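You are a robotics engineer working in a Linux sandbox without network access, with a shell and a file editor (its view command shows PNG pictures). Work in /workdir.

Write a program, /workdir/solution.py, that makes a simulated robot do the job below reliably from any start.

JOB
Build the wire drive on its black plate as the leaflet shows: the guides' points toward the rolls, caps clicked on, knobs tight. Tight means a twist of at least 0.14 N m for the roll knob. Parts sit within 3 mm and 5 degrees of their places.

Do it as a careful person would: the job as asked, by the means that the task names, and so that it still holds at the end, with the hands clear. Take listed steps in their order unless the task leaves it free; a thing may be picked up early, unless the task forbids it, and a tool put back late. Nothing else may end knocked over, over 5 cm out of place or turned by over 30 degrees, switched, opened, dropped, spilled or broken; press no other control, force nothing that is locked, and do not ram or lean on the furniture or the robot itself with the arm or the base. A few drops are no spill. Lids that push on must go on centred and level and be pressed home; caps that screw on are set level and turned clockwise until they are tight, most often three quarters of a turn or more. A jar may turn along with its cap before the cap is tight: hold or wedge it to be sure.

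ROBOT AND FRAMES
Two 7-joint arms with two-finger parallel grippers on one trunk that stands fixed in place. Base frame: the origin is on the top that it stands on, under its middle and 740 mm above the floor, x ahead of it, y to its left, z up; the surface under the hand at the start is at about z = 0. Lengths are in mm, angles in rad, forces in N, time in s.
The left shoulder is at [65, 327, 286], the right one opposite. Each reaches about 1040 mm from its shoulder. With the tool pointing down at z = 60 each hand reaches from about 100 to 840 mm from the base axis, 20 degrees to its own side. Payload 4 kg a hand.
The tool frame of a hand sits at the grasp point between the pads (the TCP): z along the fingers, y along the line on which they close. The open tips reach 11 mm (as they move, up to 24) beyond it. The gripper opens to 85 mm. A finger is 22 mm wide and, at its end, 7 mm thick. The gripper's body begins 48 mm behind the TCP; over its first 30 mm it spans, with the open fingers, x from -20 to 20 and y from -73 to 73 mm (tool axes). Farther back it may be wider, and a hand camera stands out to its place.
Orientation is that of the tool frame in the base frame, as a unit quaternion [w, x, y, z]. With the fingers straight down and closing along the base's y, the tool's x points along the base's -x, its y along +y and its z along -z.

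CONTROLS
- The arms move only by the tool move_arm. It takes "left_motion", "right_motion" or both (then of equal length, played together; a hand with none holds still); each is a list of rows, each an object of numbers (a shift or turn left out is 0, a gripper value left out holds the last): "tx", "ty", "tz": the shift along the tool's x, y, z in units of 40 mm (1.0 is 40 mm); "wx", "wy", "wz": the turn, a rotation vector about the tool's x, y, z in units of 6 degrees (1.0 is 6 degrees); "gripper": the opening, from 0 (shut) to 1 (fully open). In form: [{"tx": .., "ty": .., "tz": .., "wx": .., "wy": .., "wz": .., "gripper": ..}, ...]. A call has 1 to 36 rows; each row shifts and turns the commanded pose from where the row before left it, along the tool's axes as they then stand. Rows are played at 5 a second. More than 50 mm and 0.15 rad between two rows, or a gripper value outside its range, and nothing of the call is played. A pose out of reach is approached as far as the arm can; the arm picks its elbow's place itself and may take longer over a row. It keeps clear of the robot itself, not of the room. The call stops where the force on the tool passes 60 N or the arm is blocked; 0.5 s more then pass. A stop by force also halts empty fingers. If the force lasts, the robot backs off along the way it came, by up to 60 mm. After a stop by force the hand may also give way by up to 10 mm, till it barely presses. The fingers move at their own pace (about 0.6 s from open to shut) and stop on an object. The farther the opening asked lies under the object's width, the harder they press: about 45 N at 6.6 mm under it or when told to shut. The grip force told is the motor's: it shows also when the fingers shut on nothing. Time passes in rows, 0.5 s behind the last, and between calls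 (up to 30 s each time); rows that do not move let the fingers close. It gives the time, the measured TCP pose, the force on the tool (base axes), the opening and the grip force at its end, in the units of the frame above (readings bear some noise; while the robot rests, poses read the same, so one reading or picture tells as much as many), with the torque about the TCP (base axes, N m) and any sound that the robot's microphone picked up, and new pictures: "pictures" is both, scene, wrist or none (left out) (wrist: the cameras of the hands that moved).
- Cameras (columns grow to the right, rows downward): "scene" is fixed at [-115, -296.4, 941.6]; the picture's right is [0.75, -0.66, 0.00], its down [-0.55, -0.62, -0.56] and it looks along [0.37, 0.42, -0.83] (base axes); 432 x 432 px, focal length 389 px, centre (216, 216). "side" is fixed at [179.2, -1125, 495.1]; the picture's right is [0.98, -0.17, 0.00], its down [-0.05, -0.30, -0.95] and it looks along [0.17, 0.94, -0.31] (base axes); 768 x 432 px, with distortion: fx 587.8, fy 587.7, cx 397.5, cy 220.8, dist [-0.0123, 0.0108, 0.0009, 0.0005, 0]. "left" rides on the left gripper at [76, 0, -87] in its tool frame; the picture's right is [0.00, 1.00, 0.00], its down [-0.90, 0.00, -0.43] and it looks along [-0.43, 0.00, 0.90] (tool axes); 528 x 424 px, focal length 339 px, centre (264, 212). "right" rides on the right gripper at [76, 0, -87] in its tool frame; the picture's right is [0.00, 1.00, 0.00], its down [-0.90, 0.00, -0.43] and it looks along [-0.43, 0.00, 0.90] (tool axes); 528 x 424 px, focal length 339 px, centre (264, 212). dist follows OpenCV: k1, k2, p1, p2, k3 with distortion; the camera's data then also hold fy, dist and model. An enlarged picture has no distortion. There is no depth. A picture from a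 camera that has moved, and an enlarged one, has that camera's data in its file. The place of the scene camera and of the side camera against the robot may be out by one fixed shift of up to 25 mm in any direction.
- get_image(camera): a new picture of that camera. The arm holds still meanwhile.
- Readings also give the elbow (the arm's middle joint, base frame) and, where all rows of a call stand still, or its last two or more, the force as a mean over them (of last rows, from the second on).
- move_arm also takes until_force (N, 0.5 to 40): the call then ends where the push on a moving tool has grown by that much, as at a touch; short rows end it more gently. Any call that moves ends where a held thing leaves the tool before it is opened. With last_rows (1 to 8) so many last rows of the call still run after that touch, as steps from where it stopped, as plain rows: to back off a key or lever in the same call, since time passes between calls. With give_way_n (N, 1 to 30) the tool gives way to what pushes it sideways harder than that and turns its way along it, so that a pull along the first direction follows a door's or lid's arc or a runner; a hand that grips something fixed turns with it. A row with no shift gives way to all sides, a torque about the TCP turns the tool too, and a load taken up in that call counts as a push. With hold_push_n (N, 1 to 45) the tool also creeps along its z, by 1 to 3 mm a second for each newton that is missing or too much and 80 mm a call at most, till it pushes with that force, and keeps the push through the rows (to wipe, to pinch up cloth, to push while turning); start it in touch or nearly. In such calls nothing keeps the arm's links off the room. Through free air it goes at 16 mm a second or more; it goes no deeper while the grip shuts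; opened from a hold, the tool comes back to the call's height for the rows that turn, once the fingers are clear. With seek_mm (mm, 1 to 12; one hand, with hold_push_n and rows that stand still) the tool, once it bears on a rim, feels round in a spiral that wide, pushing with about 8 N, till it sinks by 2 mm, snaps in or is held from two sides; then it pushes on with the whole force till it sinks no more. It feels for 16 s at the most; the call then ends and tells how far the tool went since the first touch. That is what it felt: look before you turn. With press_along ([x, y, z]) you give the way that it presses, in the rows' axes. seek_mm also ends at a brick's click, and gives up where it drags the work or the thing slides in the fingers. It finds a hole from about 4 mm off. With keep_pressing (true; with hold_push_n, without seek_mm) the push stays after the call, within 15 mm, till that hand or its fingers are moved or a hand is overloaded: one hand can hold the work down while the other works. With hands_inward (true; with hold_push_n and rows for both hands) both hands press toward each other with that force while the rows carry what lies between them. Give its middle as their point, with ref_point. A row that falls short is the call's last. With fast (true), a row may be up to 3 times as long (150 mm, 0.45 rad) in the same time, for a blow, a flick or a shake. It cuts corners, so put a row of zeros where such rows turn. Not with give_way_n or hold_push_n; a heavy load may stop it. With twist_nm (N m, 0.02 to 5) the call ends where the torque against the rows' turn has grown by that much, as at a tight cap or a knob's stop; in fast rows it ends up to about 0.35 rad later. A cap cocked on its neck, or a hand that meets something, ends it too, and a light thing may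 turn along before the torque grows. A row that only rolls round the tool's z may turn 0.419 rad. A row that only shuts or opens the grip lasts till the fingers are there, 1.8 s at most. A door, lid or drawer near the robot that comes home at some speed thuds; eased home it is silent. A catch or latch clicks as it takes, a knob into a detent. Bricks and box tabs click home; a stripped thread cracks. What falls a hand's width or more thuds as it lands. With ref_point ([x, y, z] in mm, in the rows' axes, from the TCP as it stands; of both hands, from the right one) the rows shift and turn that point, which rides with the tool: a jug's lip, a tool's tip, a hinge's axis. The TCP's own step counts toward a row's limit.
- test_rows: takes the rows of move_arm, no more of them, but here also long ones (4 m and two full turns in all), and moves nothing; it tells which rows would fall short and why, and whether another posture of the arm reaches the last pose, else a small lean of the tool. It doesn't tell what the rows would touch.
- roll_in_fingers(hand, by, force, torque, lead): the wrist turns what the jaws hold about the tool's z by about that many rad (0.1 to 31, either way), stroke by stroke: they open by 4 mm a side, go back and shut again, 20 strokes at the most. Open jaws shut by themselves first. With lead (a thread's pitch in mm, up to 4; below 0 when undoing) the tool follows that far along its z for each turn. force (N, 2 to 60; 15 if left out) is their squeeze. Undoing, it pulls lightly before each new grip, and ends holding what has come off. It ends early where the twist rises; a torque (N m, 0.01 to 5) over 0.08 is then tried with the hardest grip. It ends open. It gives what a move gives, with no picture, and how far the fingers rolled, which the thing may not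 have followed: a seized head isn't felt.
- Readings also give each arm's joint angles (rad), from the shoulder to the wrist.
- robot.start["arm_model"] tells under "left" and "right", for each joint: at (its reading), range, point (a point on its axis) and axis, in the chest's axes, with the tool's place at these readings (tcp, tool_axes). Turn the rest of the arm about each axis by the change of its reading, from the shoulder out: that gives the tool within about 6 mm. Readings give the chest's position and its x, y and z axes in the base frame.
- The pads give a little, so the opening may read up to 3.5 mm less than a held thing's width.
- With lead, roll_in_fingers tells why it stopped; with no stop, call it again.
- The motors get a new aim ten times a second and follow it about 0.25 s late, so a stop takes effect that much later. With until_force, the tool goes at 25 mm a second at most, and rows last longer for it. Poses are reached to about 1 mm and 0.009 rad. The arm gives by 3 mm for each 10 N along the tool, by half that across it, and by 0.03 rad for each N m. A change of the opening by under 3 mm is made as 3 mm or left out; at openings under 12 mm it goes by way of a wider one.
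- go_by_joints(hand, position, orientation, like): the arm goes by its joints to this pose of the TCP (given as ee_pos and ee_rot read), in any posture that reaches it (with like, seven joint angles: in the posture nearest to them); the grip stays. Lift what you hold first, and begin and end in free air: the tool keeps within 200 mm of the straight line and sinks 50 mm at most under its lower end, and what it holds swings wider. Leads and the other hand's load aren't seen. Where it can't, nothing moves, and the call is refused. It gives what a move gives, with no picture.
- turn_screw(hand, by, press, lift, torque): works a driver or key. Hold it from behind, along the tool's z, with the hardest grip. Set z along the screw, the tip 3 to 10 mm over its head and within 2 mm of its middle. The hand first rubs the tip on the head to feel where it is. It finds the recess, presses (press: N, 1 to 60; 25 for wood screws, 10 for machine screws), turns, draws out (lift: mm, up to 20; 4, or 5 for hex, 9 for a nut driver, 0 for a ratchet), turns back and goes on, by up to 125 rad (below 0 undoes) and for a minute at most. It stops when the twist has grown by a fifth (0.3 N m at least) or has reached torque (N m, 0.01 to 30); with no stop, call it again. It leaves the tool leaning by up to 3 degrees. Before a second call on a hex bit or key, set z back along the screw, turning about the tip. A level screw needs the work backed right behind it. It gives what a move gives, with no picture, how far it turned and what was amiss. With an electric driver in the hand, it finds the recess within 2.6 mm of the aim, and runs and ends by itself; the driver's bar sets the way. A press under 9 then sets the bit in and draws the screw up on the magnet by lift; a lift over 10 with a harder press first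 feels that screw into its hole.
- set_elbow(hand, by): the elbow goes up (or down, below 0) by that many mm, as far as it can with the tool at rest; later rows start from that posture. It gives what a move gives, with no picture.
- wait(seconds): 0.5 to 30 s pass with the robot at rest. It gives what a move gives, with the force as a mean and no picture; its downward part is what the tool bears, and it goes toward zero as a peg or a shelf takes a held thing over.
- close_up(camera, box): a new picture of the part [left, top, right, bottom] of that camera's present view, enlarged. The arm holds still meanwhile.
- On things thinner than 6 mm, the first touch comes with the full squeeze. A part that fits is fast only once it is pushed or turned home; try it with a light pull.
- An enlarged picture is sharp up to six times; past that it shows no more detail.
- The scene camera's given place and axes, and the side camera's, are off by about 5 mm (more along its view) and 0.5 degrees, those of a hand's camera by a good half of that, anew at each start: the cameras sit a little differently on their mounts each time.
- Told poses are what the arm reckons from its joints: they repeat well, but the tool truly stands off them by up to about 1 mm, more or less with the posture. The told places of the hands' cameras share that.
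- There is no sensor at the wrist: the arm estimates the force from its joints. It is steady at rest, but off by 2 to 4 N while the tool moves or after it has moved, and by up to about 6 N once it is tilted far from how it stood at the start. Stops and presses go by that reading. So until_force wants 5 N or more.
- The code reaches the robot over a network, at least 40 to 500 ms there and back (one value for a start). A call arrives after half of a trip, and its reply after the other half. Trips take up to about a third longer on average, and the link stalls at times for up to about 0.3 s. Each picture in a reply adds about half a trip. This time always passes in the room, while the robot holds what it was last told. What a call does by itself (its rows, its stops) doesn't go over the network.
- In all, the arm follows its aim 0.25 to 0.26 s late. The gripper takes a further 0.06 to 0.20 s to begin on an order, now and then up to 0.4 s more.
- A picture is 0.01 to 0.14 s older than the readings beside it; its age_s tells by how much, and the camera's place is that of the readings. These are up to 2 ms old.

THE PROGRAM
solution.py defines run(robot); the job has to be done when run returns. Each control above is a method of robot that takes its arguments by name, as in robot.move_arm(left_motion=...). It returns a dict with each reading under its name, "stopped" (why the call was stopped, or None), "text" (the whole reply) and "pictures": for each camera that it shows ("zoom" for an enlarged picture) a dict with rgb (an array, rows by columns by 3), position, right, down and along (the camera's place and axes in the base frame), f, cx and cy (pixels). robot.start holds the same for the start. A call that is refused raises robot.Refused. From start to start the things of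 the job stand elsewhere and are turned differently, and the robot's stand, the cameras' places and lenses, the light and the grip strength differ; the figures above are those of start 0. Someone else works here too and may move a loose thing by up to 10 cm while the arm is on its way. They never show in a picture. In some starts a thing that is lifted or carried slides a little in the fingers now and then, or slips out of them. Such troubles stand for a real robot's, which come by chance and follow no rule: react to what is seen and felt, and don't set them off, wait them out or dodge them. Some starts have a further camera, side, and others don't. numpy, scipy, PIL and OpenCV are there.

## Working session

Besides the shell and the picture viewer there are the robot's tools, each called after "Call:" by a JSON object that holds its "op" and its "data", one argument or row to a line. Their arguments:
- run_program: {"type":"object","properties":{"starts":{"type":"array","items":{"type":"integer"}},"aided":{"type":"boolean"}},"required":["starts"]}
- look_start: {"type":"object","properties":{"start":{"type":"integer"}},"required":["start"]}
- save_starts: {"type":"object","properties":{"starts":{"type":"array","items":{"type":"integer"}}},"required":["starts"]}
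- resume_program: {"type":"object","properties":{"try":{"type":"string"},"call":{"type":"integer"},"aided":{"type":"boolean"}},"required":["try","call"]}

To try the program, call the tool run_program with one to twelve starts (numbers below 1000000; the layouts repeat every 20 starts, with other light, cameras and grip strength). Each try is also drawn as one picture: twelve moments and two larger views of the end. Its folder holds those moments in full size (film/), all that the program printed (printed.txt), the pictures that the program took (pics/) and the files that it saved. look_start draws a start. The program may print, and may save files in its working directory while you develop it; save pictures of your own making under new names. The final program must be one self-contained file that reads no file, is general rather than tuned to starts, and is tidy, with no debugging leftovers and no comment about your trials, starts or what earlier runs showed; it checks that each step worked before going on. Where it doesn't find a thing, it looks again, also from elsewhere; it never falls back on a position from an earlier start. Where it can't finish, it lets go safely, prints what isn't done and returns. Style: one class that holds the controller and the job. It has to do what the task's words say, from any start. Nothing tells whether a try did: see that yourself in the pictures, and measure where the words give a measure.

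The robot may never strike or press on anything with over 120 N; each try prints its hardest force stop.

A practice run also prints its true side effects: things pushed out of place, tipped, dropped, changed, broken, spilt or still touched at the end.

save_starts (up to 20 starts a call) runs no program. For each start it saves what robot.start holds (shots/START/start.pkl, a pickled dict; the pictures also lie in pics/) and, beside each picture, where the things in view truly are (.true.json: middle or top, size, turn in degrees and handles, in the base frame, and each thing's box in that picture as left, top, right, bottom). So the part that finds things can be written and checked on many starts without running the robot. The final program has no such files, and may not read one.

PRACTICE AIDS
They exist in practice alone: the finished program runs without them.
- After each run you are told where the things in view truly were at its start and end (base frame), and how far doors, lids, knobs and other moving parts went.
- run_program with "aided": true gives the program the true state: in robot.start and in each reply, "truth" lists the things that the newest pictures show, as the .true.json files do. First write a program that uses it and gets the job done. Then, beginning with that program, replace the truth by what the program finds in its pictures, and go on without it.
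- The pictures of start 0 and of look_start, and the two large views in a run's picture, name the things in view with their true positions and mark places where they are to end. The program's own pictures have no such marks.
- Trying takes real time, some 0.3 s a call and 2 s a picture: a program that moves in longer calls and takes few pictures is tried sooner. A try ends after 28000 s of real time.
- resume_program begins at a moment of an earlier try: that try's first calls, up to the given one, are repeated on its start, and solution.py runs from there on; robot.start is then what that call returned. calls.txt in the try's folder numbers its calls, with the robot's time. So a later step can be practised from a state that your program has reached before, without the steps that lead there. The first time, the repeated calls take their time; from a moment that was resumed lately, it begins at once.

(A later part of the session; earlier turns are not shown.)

```bash
cd /workdir; cat src/b_vision.py
```

```text
# ---------------------------------------------------------------- pictures

def camera_axes(picture):
    return Rotation.from_matrix(np.array([picture["right"], picture["down"], picture["along"]]).T).as_matrix()


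def project(view, points):
    local = (np.asarray(points, float) - view.origin) @ view.axes
    return view.centre + view.f * local[..., :2] / np.maximum(local[..., 2:], 1.0)


def cast(view, pixels, height):
    """Where the rays through these pixels meet the level plane at this height."""
    flat = (np.asarray(pixels, float) - view.centre) / view.f
    rays = np.concatenate([flat, np.ones(flat.shape[:-1] + (1,))], -1) @ view.axes.T
    return view.origin + rays * (height - view.origin[2]) / np.minimum(rays[..., 2:], -0.05)


def remounted(view, mount):
    """The view with its camera shifted (mm) and turned (rad) in its own axes."""
    return SimpleNamespace(**{**vars(view), "origin": view.origin + view.axes @ mount[:3],
                              "axes": view.axes @ Rotation.from_rotvec(mount[3:]).as_matrix()})


def reframed(view, origin, axes):
    """The view in the frame that has this origin and these axes."""
    return SimpleNamespace(**{**vars(view), "origin": (view.origin - origin) @ axes, "axes": axes.T @ view.axes})


def lookup(image, pixels):
    """The image's values at these pixels, zero outside of it."""
    u, v = np.floor(pixels[..., 0]).astype(int), np.floor(pixels[..., 1]).astype(int)
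    inside = (u >= 0) & (u < image.shape[1]) & (v >= 0) & (v < image.shape[0])
    values = image[np.where(inside, v, 0), np.where(inside, u, 0)]
    return values * (inside if image.ndim == 2 else inside[..., None])


def shadow_of(view, *solids):
    """Mask of the pixels that convex solids, given by their corners, cover."""
    mask = np.zeros(view.rgb.shape[:2], np.uint8)
    for corners in solids:
        if ((corners - view.origin) @ view.axes[:, 2]).max() > 10:
            pixels = np.clip(project(view, corners) - 0.5, -3e4, 3e4)
            cv2.fillConvexPoly(mask, cv2.convexHull(np.round(pixels * 8).astype(np.int32)), 1, shift=3)
    return mask > 0


def grown(mask, pixels):
    size = 2 * max(1, int(round(pixels))) + 1
    return cv2.dilate(mask.astype(np.uint8), cv2.getStructuringElement(cv2.MORPH_ELLIPSE, (size, size))) > 0


def colour_masks(view):
    """Sorts the pixels by colour, against the table top's colour in this very picture."""
    log = np.log(cv2.GaussianBlur(view.rgb.astype(np.float32), (0, 0), 0.7) + 8)
    warm, tan, light = log[..., 0] - log[..., 1], log[..., 1] - log[..., 2], log.mean(2)
    table = (tan > 0.16) & (tan < 0.6) & (warm > -0.03) & (warm < 0.33) & (light > 4.1)
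    if table.sum() < 500:
        table = np.ones_like(table)
    for spread in (0.15, 0.08):
        near = np.hypot(warm - np.median(warm[table]), tan - np.median(tan[table])) < spread
        table = table & near if (table & near).any() else table
    warm, tan, light = (x - np.median(x[table]) for x in (warm, tan, light))
    golden = (abs(warm) < 0.28) & (tan > 0.11)
    masks = {
        "table": (np.hypot(warm, tan) < 0.095) & (light > -0.9),
        "green": (warm < -0.35) & (tan > -0.15),
        "blue": (warm < -0.12) & (tan < -0.42),
        "red": (warm > 0.35) & (tan < 0.05 + 0.25 * warm),
        "orange": (warm > 0.28) & (tan > 0.05 + 0.25 * warm),
        "yellow": golden & (tan > 0.42 - 0.35 * light),
        "brass": golden & (tan < 0.42 - 0.35 * light),
    }
    vivid = masks["green"] | masks["blue"] | masks["red"]
    halo = grown(cv2.morphologyEx(vivid.astype(np.uint8), cv2.MORPH_OPEN, np.ones((3, 3))), 2)
    grey = ((tan < -0.075) | (light < -0.9)) & (abs(warm + 0.07) < 0.25) & (tan < 0.25) & ~halo
    slope = np.linalg.norm([cv2.Sobel(log, -1, *order) / 8 for order in ((1, 0), (0, 1))], axis=(0, 3))
    return SimpleNamespace(light=light, slope=slope, grey=grey, **masks)


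def blobs(mask):
    """The mask's patches, with their holes filled."""
    solid = ndimage.binary_fill_holes(cv2.morphologyEx(mask.astype(np.uint8), cv2.MORPH_CLOSE, np.ones((3, 3))))
    solid = cv2.morphologyEx(solid.astype(np.uint8), cv2.MORPH_OPEN, np.ones((3, 3)))
    count, labels, stats, _ = cv2.connectedComponentsWithStats(solid, connectivity=4)
    return [labels == label for label in range(1, count) if stats[label, cv2.CC_STAT_AREA] > 40]


def middle_of(mask):
    moments = cv2.moments(mask.astype(np.uint8), True)
    return np.array([moments["m10"], moments["m01"]]) / max(moments["m00"], 1) + 0.5


def outline_of(view, name, foot):
    return shadow_of(view, *(cylinder_corners(foot, *cylinder) for cylinder in KINDS[name].body))


def match_part(view, blob, name):
    """Where a part of this kind would stand to give this patch, and how well it would (0 to 1)."""
    colours, middle = view.colours, middle_of(blob)
    foot = cast(view, middle, 0.4 * KINDS[name].body[-1][1]) * [1, 1, 0]
    scale = scale_at(view, foot)
    if view.origin[2] < 0.75 * np.linalg.norm((foot - view.origin)[:2]) or not 90 < blob.sum() / scale ** 2 < 4500:
        return foot, 0.0
    for _ in range(3):
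        outline = outline_of(view, name, foot)
        seen = outline & ~view.hidden
        if not (blob & seen).any():
            return foot, 0.0
        foot = foot + cast(view, middle, 0) - cast(view, middle_of(seen), 0)
    rim = grown(outline, 9 * scale) & ~grown(outline, 3 * scale) & ~view.hidden
    whole_border = grown(blob, 1) & grown(~blob, 1)
    border = whole_border & ~grown(view.hidden, 2)
    light = np.median(colours.light[blob & seen])
    shaded = {"knob": light < -0.6, "roll gear": light > -1.3, "middle guide": light > -0.5}.get(name, True)
    if not (shaded and rim.any() and border.any()) or np.percentile(colours.slope[border], 35) < 0.035:
        return foot, 0.0
    overlap = (blob & seen).sum() / (blob | seen).sum()
    around = (colours.table | colours.brass & ("guide" in name))[rim].mean()
    return foot, overlap * min(1.0, around / 0.7) * (border.sum() / whole_border.sum()) ** 0.5


def loose_parts(view):
    """The parts that stand on the table in a view: (kind, foot, score) for each."""
    found, best = [], []
    for colour in sorted({kind.colour for kind in KINDS.values()}):
        for blob in blobs(getattr(view.colours, colour) & ~view.hidden):
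            found += [(name, *match_part(view, blob, name)) for name in KINDS if KINDS[name].colour == colour]
    for name, foot, score in sorted(found, key=lambda candidate: -candidate[2]):
        if score > 0.5 and all(np.linalg.norm(foot - other[1]) > 28 for other in best):
            best.append((name, foot, score))
    return best


def find_plate(views):
    """The plate's rough frame, from its dark top and white arrow, or None."""
    step = 2.0
    xs, ys = np.arange(40, 720, step), np.arange(-480, 480, step)
    grid = np.stack([*np.meshgrid(xs, ys), np.full((len(ys), len(xs)), PLATE_TOP)], -1)
    dark, seen, light = (np.zeros(grid.shape[:2], np.float32) for _ in range(3))
    for view in views:
        pixels, free = project(view, grid), ~view.fingers
        dark += lookup(view.colours.grey & (view.colours.light < -0.25) & free, pixels)
        light += lookup(view.colours.light * free, pixels)
        seen += lookup(free, pixels)
    evidence, light = (2 * dark - seen) / np.maximum(seen, 1), light / np.maximum(seen, 1)
    local = np.stack(np.meshgrid(*[np.arange(-75, 76) * step] * 2), -1)
    best = (0.0, None)
    for yaw in range(0, 180, 2):
        outside = (abs(local @ turned("z", yaw)[:2, :2]) - [100, 70]).max(-1)
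        inner, rim = outside < 0, (outside > 0) & (outside < 22)
        match = cv2.filter2D(evidence, -1, (inner / inner.sum() - rim / rim.sum()).astype(np.float32))
        row, column = np.unravel_index(match.argmax(), match.shape)
        if match[row, column] > best[0]:
            best = (match[row, column], (xs[column], ys[row], yaw))
    if best[0] < 0.7:
        return None
    x, y, yaw = best[1]
    light = ndimage.maximum_filter(light, 5)
    arrow = np.array([(u, ARROW[0][1]) for u in range(44, 76, 2)])

    def arrow_light(angle):
        return lookup(light, (arrow @ turned("z", angle)[:2, :2].T + [x - xs[0], y - ys[0]]) / step + 0.5).mean()

    return np.array([x, y, PLATE_TOP, wrapped(max((yaw, yaw + 180), key=arrow_light))])


def find_leaflet(views, plate):
    """The leaflet's frame: origin in the middle of its lower edge, y away from its reader."""
    half, back, top = LEAFLET
    slope = np.array([0, back, top]) / np.hypot(back, top)
    paper = [(u, 0, 0) + slope * s for u in np.linspace(4 - half, half - 4, 30) for s in (3, 6)]
    paper += [(u * (half - 4), 0, 0) + slope * s for u in (-1, 1) for s in range(15, 200, 15)]
    table = [(u, -v, 0) for u in np.linspace(-half, half, 30) for v in (4, 9)]
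    table += [(u * (half + 6), 0, 0) + slope * s for u in (-1, 1) for s in range(0, 50, 4)]
    maps = []
    for view in views:
        white = view.colours.grey & (view.colours.light > -0.3)
        contrast = (white.astype(np.float32) - view.colours.table) * ~view.fingers
        maps.append(cv2.GaussianBlur(contrast, (0, 0), 1.5))
    points, signs = np.array(paper + table), np.r_[np.ones(len(paper)), -np.ones(len(table))]
    best = np.array([*placed(plate, [0, 165, 0])[:2], plate[3]])
    for steps, counts in (((7, 14, 2.5), (11, 7, 6)), ((2, 3, 0.6), (4, 5, 4))):
        shifts = np.array(list(itertools.product(*(np.arange(-n, n + 1) * s for s, n in zip(steps[:2], counts)))))
        options = []
        for yaw in best[2] + np.arange(-counts[2], counts[2] + 1) * steps[2]:
            spots = points @ turned("z", yaw).T + np.c_[best[:2] + shifts, np.zeros(len(shifts))][:, None]
            score = sum(lookup(m, project(view, spots)) @ signs for m, view in zip(maps, views))
            options.append((score.max(), *(best[:2] + shifts[score.argmax()]), yaw))
        best = np.array(max(options)[1:])
    return np.array([*best[:2], 0.0, best[2]])


# ------------------------------------------------- fitting edges to pictures
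# An edge model takes the camera's place in the thing's own frame and gives
# points on the edges that show from there, with the edges' directions.

def line(start, end, count, trim=0.12):
    start, end = np.array(start, float), np.array(end, float)
    points = start + np.linspace(trim, 1 - trim, count)[:, None] * (end - start)
    return points, np.tile(unit(end - start), (count, 1))


def polygon(corners, z, counts, trim=0.12):
    ends = zip(corners, [*corners[1:], corners[0]], itertools.cycle(counts))
    return [line((*a, z), (*b, z), count, trim) for a, b, count in ends]


def arc(radius, z, count, middle=0.0, span=360.0):
    angles = np.radians(middle + span * ((np.arange(count) + 0.5) / count - 0.5))
    c, s, zero = np.cos(angles), np.sin(angles), np.zeros(count)
    return np.c_[radius * c, radius * s, zero + z], np.c_[-s, c, zero]


def lip(radius, z, bevel, count, eye):
    """A top's chamfered edge (bevel below 0 in a bore): the chamfer's middle where it shows."""
    points, directions = arc(1.0, 0.0, count)
    shown = 0.25 + 0.25 * np.sign(bevel) * points @ unit(eye * [1, 1, 0])
    return points * (radius + shown * bevel)[:, None] + np.outer(z - shown * abs(bevel), UP), directions


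def rounded(edge, radius, eye):
    """The outline of a rod of this radius round an edge that runs anticlockwise."""
    points, directions = edge
    return points + radius * unit(np.cross(directions, eye - points)), directions


def flanks(radius, low, high, eye, count):
    """The two straight sides of an upright cylinder."""
    spread = np.degrees(np.arccos(min(1.0, radius / max(np.linalg.norm(eye[:2]), 1e-6))))
    feet = [turned("z", heading(eye) + side * spread)[:, 0] * radius for side in (-1, 1)]
    return [line(foot + low * UP, foot + high * UP, count) for foot in feet]


def plate_edges(eye):
    edges = polygon(ARROW, 0.3, (6, 2, 10, 2, 10, 2, 6), 0.25)
    corners = [(95.9, -65.9), (95.9, 65.9), (-95.9, 65.9), (-95.9, -65.9)]
    for points, directions in polygon(corners, -3.8, (22, 30), 0.04):
        facing = np.cross(directions[0], UP) @ (eye - points[0]) > 0
        edges.append(rounded((points - facing * 4.55 * UP, directions), 4.1, eye))
    return edges


def guide_edges(name, eye):
    a, b = KINDS[name].width / 2, KINDS[name].width / 2 - 1
    corners = [(a, -b), (a, b), (-a, b), (-a, -b)]
    facing = [eye[0] > a, eye[1] > b, eye[0] < -a, eye[1] < -b]
    edges = []
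    for k, (points, directions) in enumerate(polygon(corners, 41, (12,), 0.05)):
        if facing[k]:
            edges.append((points + 0.7 * (np.cross(directions, UP) + UP), directions))
            edges.append(rounded((points[[0, 1, -2, -1]] - 40 * UP, directions[:4]), 1, eye))
        else:
            edges.append(rounded((points, directions), 1, eye))
        if facing[k] != facing[k - 1]:
            for low, high, count in ((25, 41, 8), (1, 11, 5)):
                ends = [(*corners[k], low), (*corners[k], high)]
                edges.append(rounded(line(*ends[::-1 if facing[k] else 1], count), 1, eye))
    return edges


def nozzle_edges(name, eye):
    """The flanks of a guide's point, along +x, and of the thick fitting opposite."""
    face, edges = KINDS[name].width / 2 + 1, []
    for start, end, radii in ((face + 1, face + 5, (3.25, 3.25)), (face + 7, face + 16, (3.0, 1.1)),
                              (-face - 1, -face - 10, (6, 6))):
        if eye[0] * np.sign(start) > -25:
            aside = unit(np.cross([1, 0, 0], eye - 17 * UP))
            edges += [line([start, 0, 17] + side * radii[0] * aside, [end, 0, 17] + side * radii[1] * aside, 8)
                      for side in (1, -1)]
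    return edges


def part_edges(name, eye):
    near = heading(eye)
    if name.endswith("gear"):
        square = polygon([(5.75, -5.75), (5.75, 5.75), (-5.75, 5.75), (-5.75, -5.75)], 24, (14,))
        bore = square if name == "drive gear" else [lip(6.8, 24, -0.5, 50, eye)]
        return [*bore, lip(10.48, 24, 0.5, 40, eye), *flanks(11, 12, 23, eye, 6)]
    if name.endswith("roll"):
        return [lip(19.53, 13, 0.5, 60, eye), lip(11.8, 13, -0.5, 40, eye), arc(20, 0.5, 20, near, 120)]
    if name == "cap":
        return [rounded(arc(11.3, 12.8, 44, near + 180, 190), 2.2, eye), arc(13.4, 0.2, 36, near, 150)]
    if name == "knob":
        return [arc(3.3, 27.7, 30), arc(12.05, 27.6, 50), arc(13.9, 0.4, 26, near, 140)]
    return guide_edges(name, eye)


def pose_axes(pose):
    """The axes of a thing's pose (x, y, z, yaw, tilt about x, tilt about y)."""
    return turned("x", pose[4]) @ turned("y", pose[5]) @ turned("z", pose[3])


def edge_points(view, model, pose):
    edges = model((view.origin - pose[:3]) @ pose_axes(pose))
    return tuple(np.vstack(column) for column in zip(*edges))


def traced(view, edges, pose):
    """The pixels of a thing's edge points, and the edges' normals there."""
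    axes = pose_axes(pose)
    pixels = project(view, edges[0] @ axes.T + pose[:3])
    along = unit(project(view, (edges[0] + 0.1 * edges[1]) @ axes.T + pose[:3]) - pixels)
    return pixels, np.c_[-along[:, 1], along[:, 0]]


def scale_at(view, point):
    """Pixels for each mm at this point."""
    return view.f / ((point[:3] - view.origin) @ view.axes[:, 2])


def smoothed(view, pixels):
    return cv2.GaussianBlur(np.log(view.rgb.astype(np.float32) + 14), (0, 0), max(pixels, 0.7))


def nearest_edges(image, pixels, normals, reach):
    """How far along each normal the clearest edge lies, and how clear it is."""
    offsets = np.linspace(-reach, reach, 41)
    samples = (pixels[:, None] + normals[:, None] * offsets[:, None] - 0.5).astype(np.float32)
    profile = cv2.remap(image, samples[..., 0], samples[..., 1], cv2.INTER_LINEAR, borderMode=cv2.BORDER_REPLICATE)
    gap = int(np.clip(round(10 / reach), 1, 5))
    slope = np.linalg.norm(profile[:, 2 * gap:] - profile[:, :-2 * gap], axis=2) / (gap * reach / 10)
    offsets = offsets[gap:-gap]
    peak = (slope * np.exp(-0.5 * (offsets / reach) ** 2)).argmax(1)
    height = slope[np.arange(len(peak)), peak]
    crest = np.maximum(slope - 0.8 * height[:, None], 0) * (abs(offsets - offsets[peak, None]) < 0.4 * reach)
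    inside = ((pixels > 3) & (pixels < np.array(image.shape[1::-1]) - 3)).all(1)
    height = height * inside * (peak > 0) * (peak < len(offsets) - 1)
    return (crest * offsets).sum(1) / (crest.sum(1) + 1e-9), height


def fit_edges(views, model, guess, spread, reaches, blur):
    """Fits a thing's pose to its edges in the views.

    guess and spread hold the pose's six numbers and may go on with six for the
    camera's mount; a spread of zero holds a number fixed. Gives the numbers and the
    share of the edge points in sight that the pictures bear out.
    """
    guess, spread = (np.r_[x, np.zeros(12 - len(x))] for x in (guess, spread))
    free, state = np.flatnonzero(spread), guess.copy()
    images = [smoothed(view, blur * scale_at(view, guess)) for view in views]

    def misfit(numbers, matches):
        return np.concatenate([((traced(remounted(view, numbers[6:]), edges, numbers)[0] - found) * normals).sum(1)
                               / scale for view, edges, found, normals, scale in matches])

    for reach in reaches:
        matches, weights, in_sight = [], [], 0
        for view, image in zip(views, images):
            seen_from, scale = remounted(view, state[6:]), scale_at(view, state)
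            edges = edge_points(seen_from, model, state)
            pixels, normals = traced(seen_from, edges, state)
            offsets, clear = nearest_edges(image, pixels, normals, max(reach * scale, 2.0))
            visible = lookup(~view.fingers, pixels)
            in_sight += visible.sum()
            clear = clear * max(1.0, blur * scale) * visible
            matches.append((view, edges, pixels + normals * offsets[:, None], normals, scale))
            weights.append(np.where(clear > 0.025, clear / (clear + 0.05), 0))
        weights, noise = np.concatenate(weights), reach / 4
        for _ in range(3):
            errors = misfit(state, matches)
            slopes = np.stack([(misfit(state + np.eye(12)[k] * spread[k] * 1e-3, matches) - errors) * 1e3
                               for k in free], 1)
            trust = weights / (1 + (errors / noise) ** 2) / (4 * noise) ** 2
            pull = slopes.T @ (trust * errors) + (state - guess)[free] / spread[free]
            state[free] -= spread[free] * np.linalg.solve(slopes.T * trust @ slopes + np.eye(len(free)), pull)
    borne_out = (abs(misfit(state, matches)) < 0.45) & (weights > 0)
    return state, borne_out.sum() / max(in_sight, 0.3 * len(weights))


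def search_edges(view, model, poses, reach):
    """The pose, of these shifted level by up to reach, that lays a thing's edges best on the picture."""
    scale = scale_at(view, poses[0])
    image = smoothed(view, 0.45 * scale)
    dx, dy = (cv2.Sobel(image, -1, *order) * ~view.fingers[..., None] * scale / 8 for order in ((1, 0), (0, 1)))
    tensor = np.stack([(dx * dx).sum(2), (dx * dy).sum(2), (dy * dy).sum(2)], -1)
    steps = [np.linspace(-limit, limit, 2 * int(limit / 0.6) + 1) for limit in reach]
    shifts = np.array(list(itertools.product(*steps, [0])))
    best = (-1.0, None)
    for pose in poses:
        edges = edge_points(view, model, pose)
        normals = traced(view, edges, pose)[1]
        values = lookup(tensor, project(view, edges[0] @ pose_axes(pose).T + pose[:3] + shifts[:, None]))
        across = np.maximum((values * np.c_[normals[:, 0] ** 2, 2 * normals.prod(1), normals[:, 1] ** 2]).sum(-1), 0)
        along = np.maximum(values[..., 0] + values[..., 2] - across, 0)
        strength = np.maximum(np.sqrt(across) - np.sqrt(along), 0)
        scores = (strength / (strength + 0.15)).mean(1)
        if scores.max() > best[0]:
            best = (scores.max(), pose + np.r_[shifts[scores.argmax()], 0, 0, 0])
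    return best[1]


def fit_part(view, name, guess, spread):
    """Fits a part's pose to an enlarged picture; a round part's yaw stays as it is."""
    spread = np.array(spread, float) * [1, 1, 1, KINDS[name].period > 0, 1, 1]
    pose, share = fit_edges([view], partial(part_edges, name), guess, spread, (1.5, 0.9, 0.6, 0.6), 0.15)
    return pose[:6], share


def measure_standing(view, name, foot):
    """The pose of a part that stands near this spot, and the share of its edges that show."""
    poses = [np.r_[foot, yaw, 0, 0] for yaw in range(0, min(KINDS[name].period, 180) + 1, 6)]
    guess = search_edges(view, partial(part_edges, name), poses, (7.2, 7.2))
    pose, share = fit_part(view, name, guess, [2, 2, 0.5, 5, 0, 0])
    if KINDS[name].period == 360:
        pose = search_edges(view, partial(nozzle_edges, name), [pose, pose + [0, 0, 0, 180, 0, 0]], (0, 0))
    return pose, share


def measure_held(view, name, gripped):
    """The pose of a part in the fingers, in a view that has the upright hand for its frame."""
    twist = 0 if "guide" in name else 4
    pose, share = fit_part(view, name, gripped, [1, 0.5, 0.3, twist, 0, 0.3])
    top = gripped[:3] + pose_axes(gripped)[:, 2] * KINDS[name].body[-1][1]
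    poses = []
    for drop, tilt, turn in itertools.product(range(-9, 4, 3), range(-20, 21, 5), (0, -8, 8) if twist else (0,)):
        guess = gripped + [0, 0, 0, turn, 0, tilt]
        poses.append(np.r_[top + drop * UP - pose_axes(guess)[:, 2] * KINDS[name].body[-1][1], guess[3:]])
    guess = search_edges(view, partial(part_edges, name), poses, (10, 0.6))
    slid, slid_share = fit_part(view, name, guess, [4, 0.5, 4, twist, 0, 5])
    moved = np.linalg.norm(pose[:3] - gripped[:3]) > 1.8 or slid_share > share + 0.2
    return (slid, slid_share) if moved else (pose, share)
```

```bash
cd /workdir; sed -n 1,290p src/c_job.py
```

```text
# ------------------------------------------------------------------ the job

class WireDriveBuilder:
    """The robot, what is known of the table, and the steps of the job.

    A step that fails raises RuntimeError with the reason.
    """

    def __init__(self, robot):
        self.robot = robot
        self.reading = robot.start
        self.plate = self.leaflet = None  # frames (x, y, z, yaw)
        self.loose = []                   # the parts seen on the table
        self.duds = []                    # the spots where a closer look found no part
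        self.built = []                   # the places that are filled
        self.hand = None                  # the hand at work; the other one is parked
        self.hold = None
        self.mount = {hand: np.zeros(6) for hand in SIDES}
        self.camera = {}                  # each hand camera's axes in the tool's frame
        self.lever = {}                   # and its place from the TCP, in its own axes
        for hand in SIDES:
            picture, (at, axes) = robot.start["pictures"][hand], self.tool(hand)
            self.camera[hand] = axes.T @ camera_axes(picture)
            self.lever[hand] = (picture["position"] - at) @ camera_axes(picture)

    # ---- readings

    def tool(self, hand=None):
        at, rotation = (self.reading[f"{hand or self.hand}_ee_{key}"] for key in ("pos", "rot"))
        return np.array(at, float), Rotation.from_quat(np.roll(rotation, -1)).as_matrix()

    def pose(self):
        at, axes = self.tool()
        yaw = heading(axes[:, 1]) - 90
        pose = Pose(at, yaw, heading((turned("z", -yaw) @ -axes[:, 2])[[2, 0]]))
        winding = 180 - np.degrees(self.reading[self.hand + "_joint angles"][6])
        wound = heading(wrist_of(self.hand, pose)) + SIDES[self.hand] * winding
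        return pose._replace(yaw=wound + wrapped(yaw - wound))

    def opening(self):
        return self.reading[self.hand + "_width"]

    # ---- room to move

    def distances(self, points, skip=None):
        """How far each point is from the nearest thing on the table."""
        posts = list(ROBOT_FEET)
        for part in self.loose:
            kind = KINDS[part.name]
            if part is not skip:
                posts += [(*part.foot[:2], *c) for c in kind.body + (((kind.reach, 23),) if "guide" in part.name else ())]
        for place in PLACES:
            x, y, z = placed(self.plate, place[2:5])
            if place in self.built:
                posts += [(x, y, radius, z + top) for radius, top in KINDS[place.kind].body]
            elif "gear" in place.kind:
                posts.append((x, y, 6, PLATE_TOP + place.entry))
        posts = np.array(posts, float)
        aside = [np.hypot(points[:, :1] - posts[:, 0], points[:, 1:2] - posts[:, 1]) - posts[:, 2]]
        above = [points[:, 2:] - posts[:, 3]]
        local = (points - self.plate[:3]) @ turned("z", self.plate[3])
        for low, high in PLATE_BOXES:
            aside.append(np.maximum(low - local, local - high)[:, :2].max(1, keepdims=True))
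            above.append(local[:, 2:] - high[2])
        half, back, top = LEAFLET
        x, y, z = ((points - self.leaflet[:3]) @ turned("z", self.leaflet[3])).T[..., None]
        aside.append(np.maximum(abs(x) - half, y - 1.45 * back) - 3)
        above.append(np.maximum((z * back - y * top) / np.hypot(back, top), z - top) - 3)
        aside, above = np.hstack(aside), np.hstack(above)
        outside = np.hypot(np.maximum(aside, 0), np.maximum(above, 0))
        return (outside + np.minimum(np.maximum(aside, above), 0)).min(1)

    def room(self, poses, opening, skip=None, laden=False):
        """The least gap that the hand, and if laden its part, leaves at any of these poses."""
        balls = hand_balls(opening)
        if laden:
            reach = KINDS[self.hold.name].reach
            up = tool_axes(0, self.hold.lean)[2]
            rim = cylinder_corners(np.zeros(3), reach - 5, 0)[::2] @ tool_axes(0, self.hold.lean)
            balls = np.vstack([balls, np.c_[self.hold.foot + rim + 5 * up, np.full(len(rim), 5)]])
        centres = np.vstack([pose.at + balls[:, :3] @ tool_axes(pose.yaw, pose.lean).T for pose in poses])
        behind_leaflet = self.leaflet[0] + 1.6 * LEAFLET[1] - centres[:, 0]
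        gaps = np.min([self.distances(centres, skip), centres[:, 2] + 12, behind_leaflet], axis=0)
        return (gaps - np.tile(balls[:, 3], len(poses))).min()

    # ---- moving

    def rows(self, path):
        at, axes = self.tool()
        rows = []
        for pose in path:
            goal = tool_axes(pose.yaw, pose.lean)
            step = np.r_[(pose.at - at) @ axes / 40, Rotation.from_matrix(axes.T @ goal).as_rotvec(degrees=True) / 6]
            rows.append(dict(zip(("tx", "ty", "tz", "wx", "wy", "wz"), step.tolist())))
            at, axes = pose.at, goal
        return rows

    def play(self, rows, **options):
        self.reading = self.robot.move_arm(**{self.hand + "_motion": rows}, **options)

    def follow(self, path, **options):
        """Plays a path and lets the arm settle; tells whether it got to the end."""
        for first in range(0, len(path), 34):
            self.play(self.rows(path[first:first + 34]) + [{"tz": 0}] * 2, **options)
            if self.reading["stopped"] or "out of reach" in self.reading["text"]:
                break
        return not self.reading["stopped"] and np.linalg.norm(self.tool()[0] - path[-1].at) < 8

    def glide(self, goal, **options):
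        return self.follow(in_steps([self.pose(), goal]), **options)

    def set_opening(self, width):
        self.play([{"gripper": float(np.clip(width / 85, 0, 1))}])

    def swing(self, goal):
        """Goes by the joints, high over the table, and arrives with the elbow up."""
        if self.pose().at[2] < HIGH - 20:
            self.glide(lifted(self.hand, self.pose(), HIGH))
        goal, side = lifted(self.hand, goal, HIGH), SIDES[self.hand]
        azimuth = heading(wrist_of(self.hand, goal))
        like = np.radians([-side * azimuth, 10, 0, 95, 0, 75, 180 - side * (goal.yaw - azimuth)])
        orientation = np.roll(Rotation.from_matrix(tool_axes(goal.yaw, goal.lean)).as_quat(), 1)
        try:
            self.reading = self.robot.go_by_joints(hand=self.hand, position=goal.at.tolist(),
                                                   orientation=orientation.tolist(), like=like.tolist())
        except self.robot.Refused:
            self.follow(route(self.hand, self.pose(), goal, HIGH))

    def way_to(self, goal):
        """The lowest route to the goal that keeps clear of things."""
        start = self.pose()
        room = partial(self.room, opening=self.opening(), laden=self.hold is not None)
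        wanted = min(15, room([start]) - 1, room([goal]) - 1)
        routes = [route(self.hand, start, goal, height) for height in (0, 130, 165, 210, 270, HIGH)]
        return max(routes, key=lambda path: min(wanted, room(in_between([start, *path]))))

    def travel(self, goal):
        """Takes the hand through free air to the goal; tells whether it got there."""
        across = turned("z", heading(wrist_of(self.hand, self.pose())))[:, 1]
        if self.pose().at[2] > HIGH - 20:
            self.swing(goal)
        elif abs(across @ (self.reading[self.hand + "_elbow"] - SHOULDER[self.hand])) > 90:
            self.reading = self.robot.set_elbow(hand=self.hand, by=200)
        if self.follow(self.way_to(goal)):
            return True
        if self.reading["stopped"]:
            return False
        self.swing(goal)
        return self.follow(self.way_to(goal))

    def park(self):
        self.swing(Pose(np.array([250.0, 540.0 * SIDES[self.hand], HIGH]), 180.0 * SIDES[self.hand], 0.0))

    def use(self, hand):
        if hand != self.hand:
            self.park()
            self.hand = hand

    # ---- looking

    def view_of(self, picture):
        at, tool = self.tool()
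        axes = camera_axes(picture)
        view = SimpleNamespace(rgb=picture["rgb"], origin=at + axes @ self.lever[self.hand], axes=axes,
                               f=picture["f"], centre=np.array([picture["cx"], picture["cy"]], float))
        view = remounted(view, self.mount[self.hand])
        view.fingers = shadow_of(view, *(solid @ tool.T + at for solid in finger_solids(self.opening() - 1.5)))
        return view

    def look(self):
        """A picture of the hand's camera; what it shows goes into the list of loose parts."""
        view = self.view_of(self.robot.get_image(camera=self.hand)["pictures"][self.hand])
        view.fingers = grown(view.fingers, 2 if self.mount[self.hand].any() else 14)
        if self.hold:
            at, axes = self.tool()
            kind = KINDS[self.hold.name]
            corners = cylinder_corners(-3 * UP, kind.reach + 3, kind.body[-1][1] + 6) @ tool_axes(0, self.hold.lean)
            view.fingers |= shadow_of(view, (corners + self.hold.foot) @ axes.T + at)
        view.colours = colour_masks(view)
        if self.leaflet is not None:
            self.take_stock(view)
        return view

    def zoom(self, view, point, span):
        """An enlarged picture, about span mm high, round this point of the present view."""
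        size = np.array(view.rgb.shape[1::-1], float)
        half = size / np.clip(size[1] / (span * scale_at(view, point)), 1.2, 6) / 2
        middle = np.clip(project(view, point), half, size - half)
        box = np.r_[middle - half, middle + half].tolist()
        return self.view_of(self.robot.close_up(camera=self.hand, box=box)["pictures"]["zoom"])

    def view_pose(self, point, distance, yaw, lean):
        """The hand's pose that has this point straight ahead of its camera."""
        ahead = self.camera[self.hand] @ (self.lever[self.hand] + [0, 0, distance])
        return Pose(point - tool_axes(yaw, lean) @ ahead, yaw, lean)

    def take_stock(self, view):
        half, back, top = LEAFLET
        solids = [placed(self.plate, box_corners(*box)) for box in PLATE_BOXES]
        solids += [cylinder_corners(placed(self.plate, place[2:5]), KINDS[place.kind].reach, KINDS[place.kind].body[-1][1])
                   for place in self.built]
        solids.append(placed(self.leaflet, [(x, *yz) for x in (-half, half) for yz in ((0, 0), (back, top), (1.4 * back, 0))]))
        solids += [cylinder_corners(np.array([x, y, 0]), radius, min(top, view.origin[2] - 40))
                   for x, y, radius, top in ROBOT_FEET]
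        view.hidden = view.fingers | grown(shadow_of(view, *solids), 2)
        view.hidden[[0, -1]] = view.hidden[:, [0, -1]] = True
        for part in list(self.loose):
            seen = outline_of(view, part.name, part.foot) & ~view.hidden
            if seen.sum() > 300 * scale_at(view, part.foot) ** 2 > 0 and view.colours.table[seen].mean() > 0.8:
                self.forget(part)
        for name, foot, score in loose_parts(view):
            misled = score < 0.75 and any(np.linalg.norm(foot - spot) < 25 for spot in self.duds)
            if misled or not (-30 < foot[0] < 730 and abs(foot[1]) < 630):
                continue
            error = 0.012 * np.linalg.norm(foot - view.origin) / score ** 3
            part = next((p for p in self.loose if np.linalg.norm(p.foot - foot) < 28), None)
            if part is None:
                part = SimpleNamespace(votes=Counter(), foot=foot, error=error, yaw=None)
                self.loose.append(part)
            elif error < part.error or np.linalg.norm(part.foot - foot) > error + part.error + 4:
                part.foot, part.error = foot, error
            part.votes[name] += 1 / error
            part.name = part.votes.most_common(1)[0][0]

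    def forget(self, part):
        self.loose = [other for other in self.loose if other is not part]

    def scan(self, x, y, yaw):
        """A picture from high above this spot."""
        self.swing(self.view_pose(np.array([x, y, 0.0]), 460, yaw, 25))
        self.play([{"gripper": 1}] * 2)
        return self.look()

    def survey(self):
        """Finds the plate, the leaflet and the parts, and learns how the cameras sit."""
        for self.hand in SIDES:
            self.glide(raised(self.pose(), 70))
            self.park()
        views = {hand: [] for hand in SIDES}
        for spots in SCANS:
            for hand, side in reversed(SIDES.items()):
                self.use(hand)
                views[hand] += [self.scan(x, side * y, side * yaw) for x, y, yaw in spots]
            self.plate = find_plate(sum(views.values(), []))
            if self.plate is not None:
                break
        else:
            raise RuntimeError("the plate is nowhere to be seen")
        self.leaflet = find_leaflet(sum(views.values(), []), self.plate)
        for hand in SIDES:
            self.use(hand)
            self.calibrate()
        self.loose = []
        for hand in SIDES:
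            for view in views[hand]:
                self.take_stock(remounted(view, self.mount[hand]))

    def calibrate(self):
        """Sees the plate from all sides, which tells its place apart from the camera's mount."""
        views = []
        for yaw in yaws_for(self.hand, self.plate[:3], 90, self.plate[3] + 45)[::SIDES[self.hand]]:
            aside = 40 if len(views) % 2 else -40
            pose = Pose(self.plate[:3] + turned("z", yaw) @ [12, aside, 160], yaw, 0.0)
            if ease(self.hand, pose) > 0 and self.travel(pose):
                self.reading = self.robot.wait(seconds=0.5)
                views.append(self.look())
        if len(views) < 2:
            raise RuntimeError(f"the {self.hand} hand can't get round the plate")
        spread = [10, 10, 0, 5, 0, 0, 3, 3, 3, 0.01, 0.01, 0.01]
        state, share = fit_edges(views, plate_edges, self.plate, spread, (9, 6, 4, 2.5, 1.5, 1), 0.2)
        if share < 0.45:
            raise RuntimeError("the plate doesn't look as it should")
        self.plate, self.mount[self.hand] = state[:4], state[6:]

    # ---- picking up

    def grips(self, part, hands=SIDES):
        """The ways to grip a part, as (merit, hand, pose, width)."""
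        kind, options = KINDS[part.name], []
        square = "guide" in part.name and part.yaw is not None
        for hand, lean in itertools.product(hands, (0, 12, 22, 30, 38)):
            for yaw in yaws_for(hand, part.foot, 90, part.yaw) if square else yaws_for(hand, part.foot, 15):
                pose = grip_pose(part.name, part.foot, yaw, lean)
                width = kind.width + (2 if square and abs(wrapped(yaw - part.yaw, 180)) > 45 else 0)
                slack = min(ease(hand, pose), ease(hand, raised(pose, HOVER)))
                if slack > 0:
                    room = self.room([raised(pose, z) for z in (0, 15, 35, HOVER)], width + 10, part)
                    merit = 4 * min(room, 2) + min(room, 9) + min(slack, 60) / 15 - (8 + lean / 5 if lean else 0)
```

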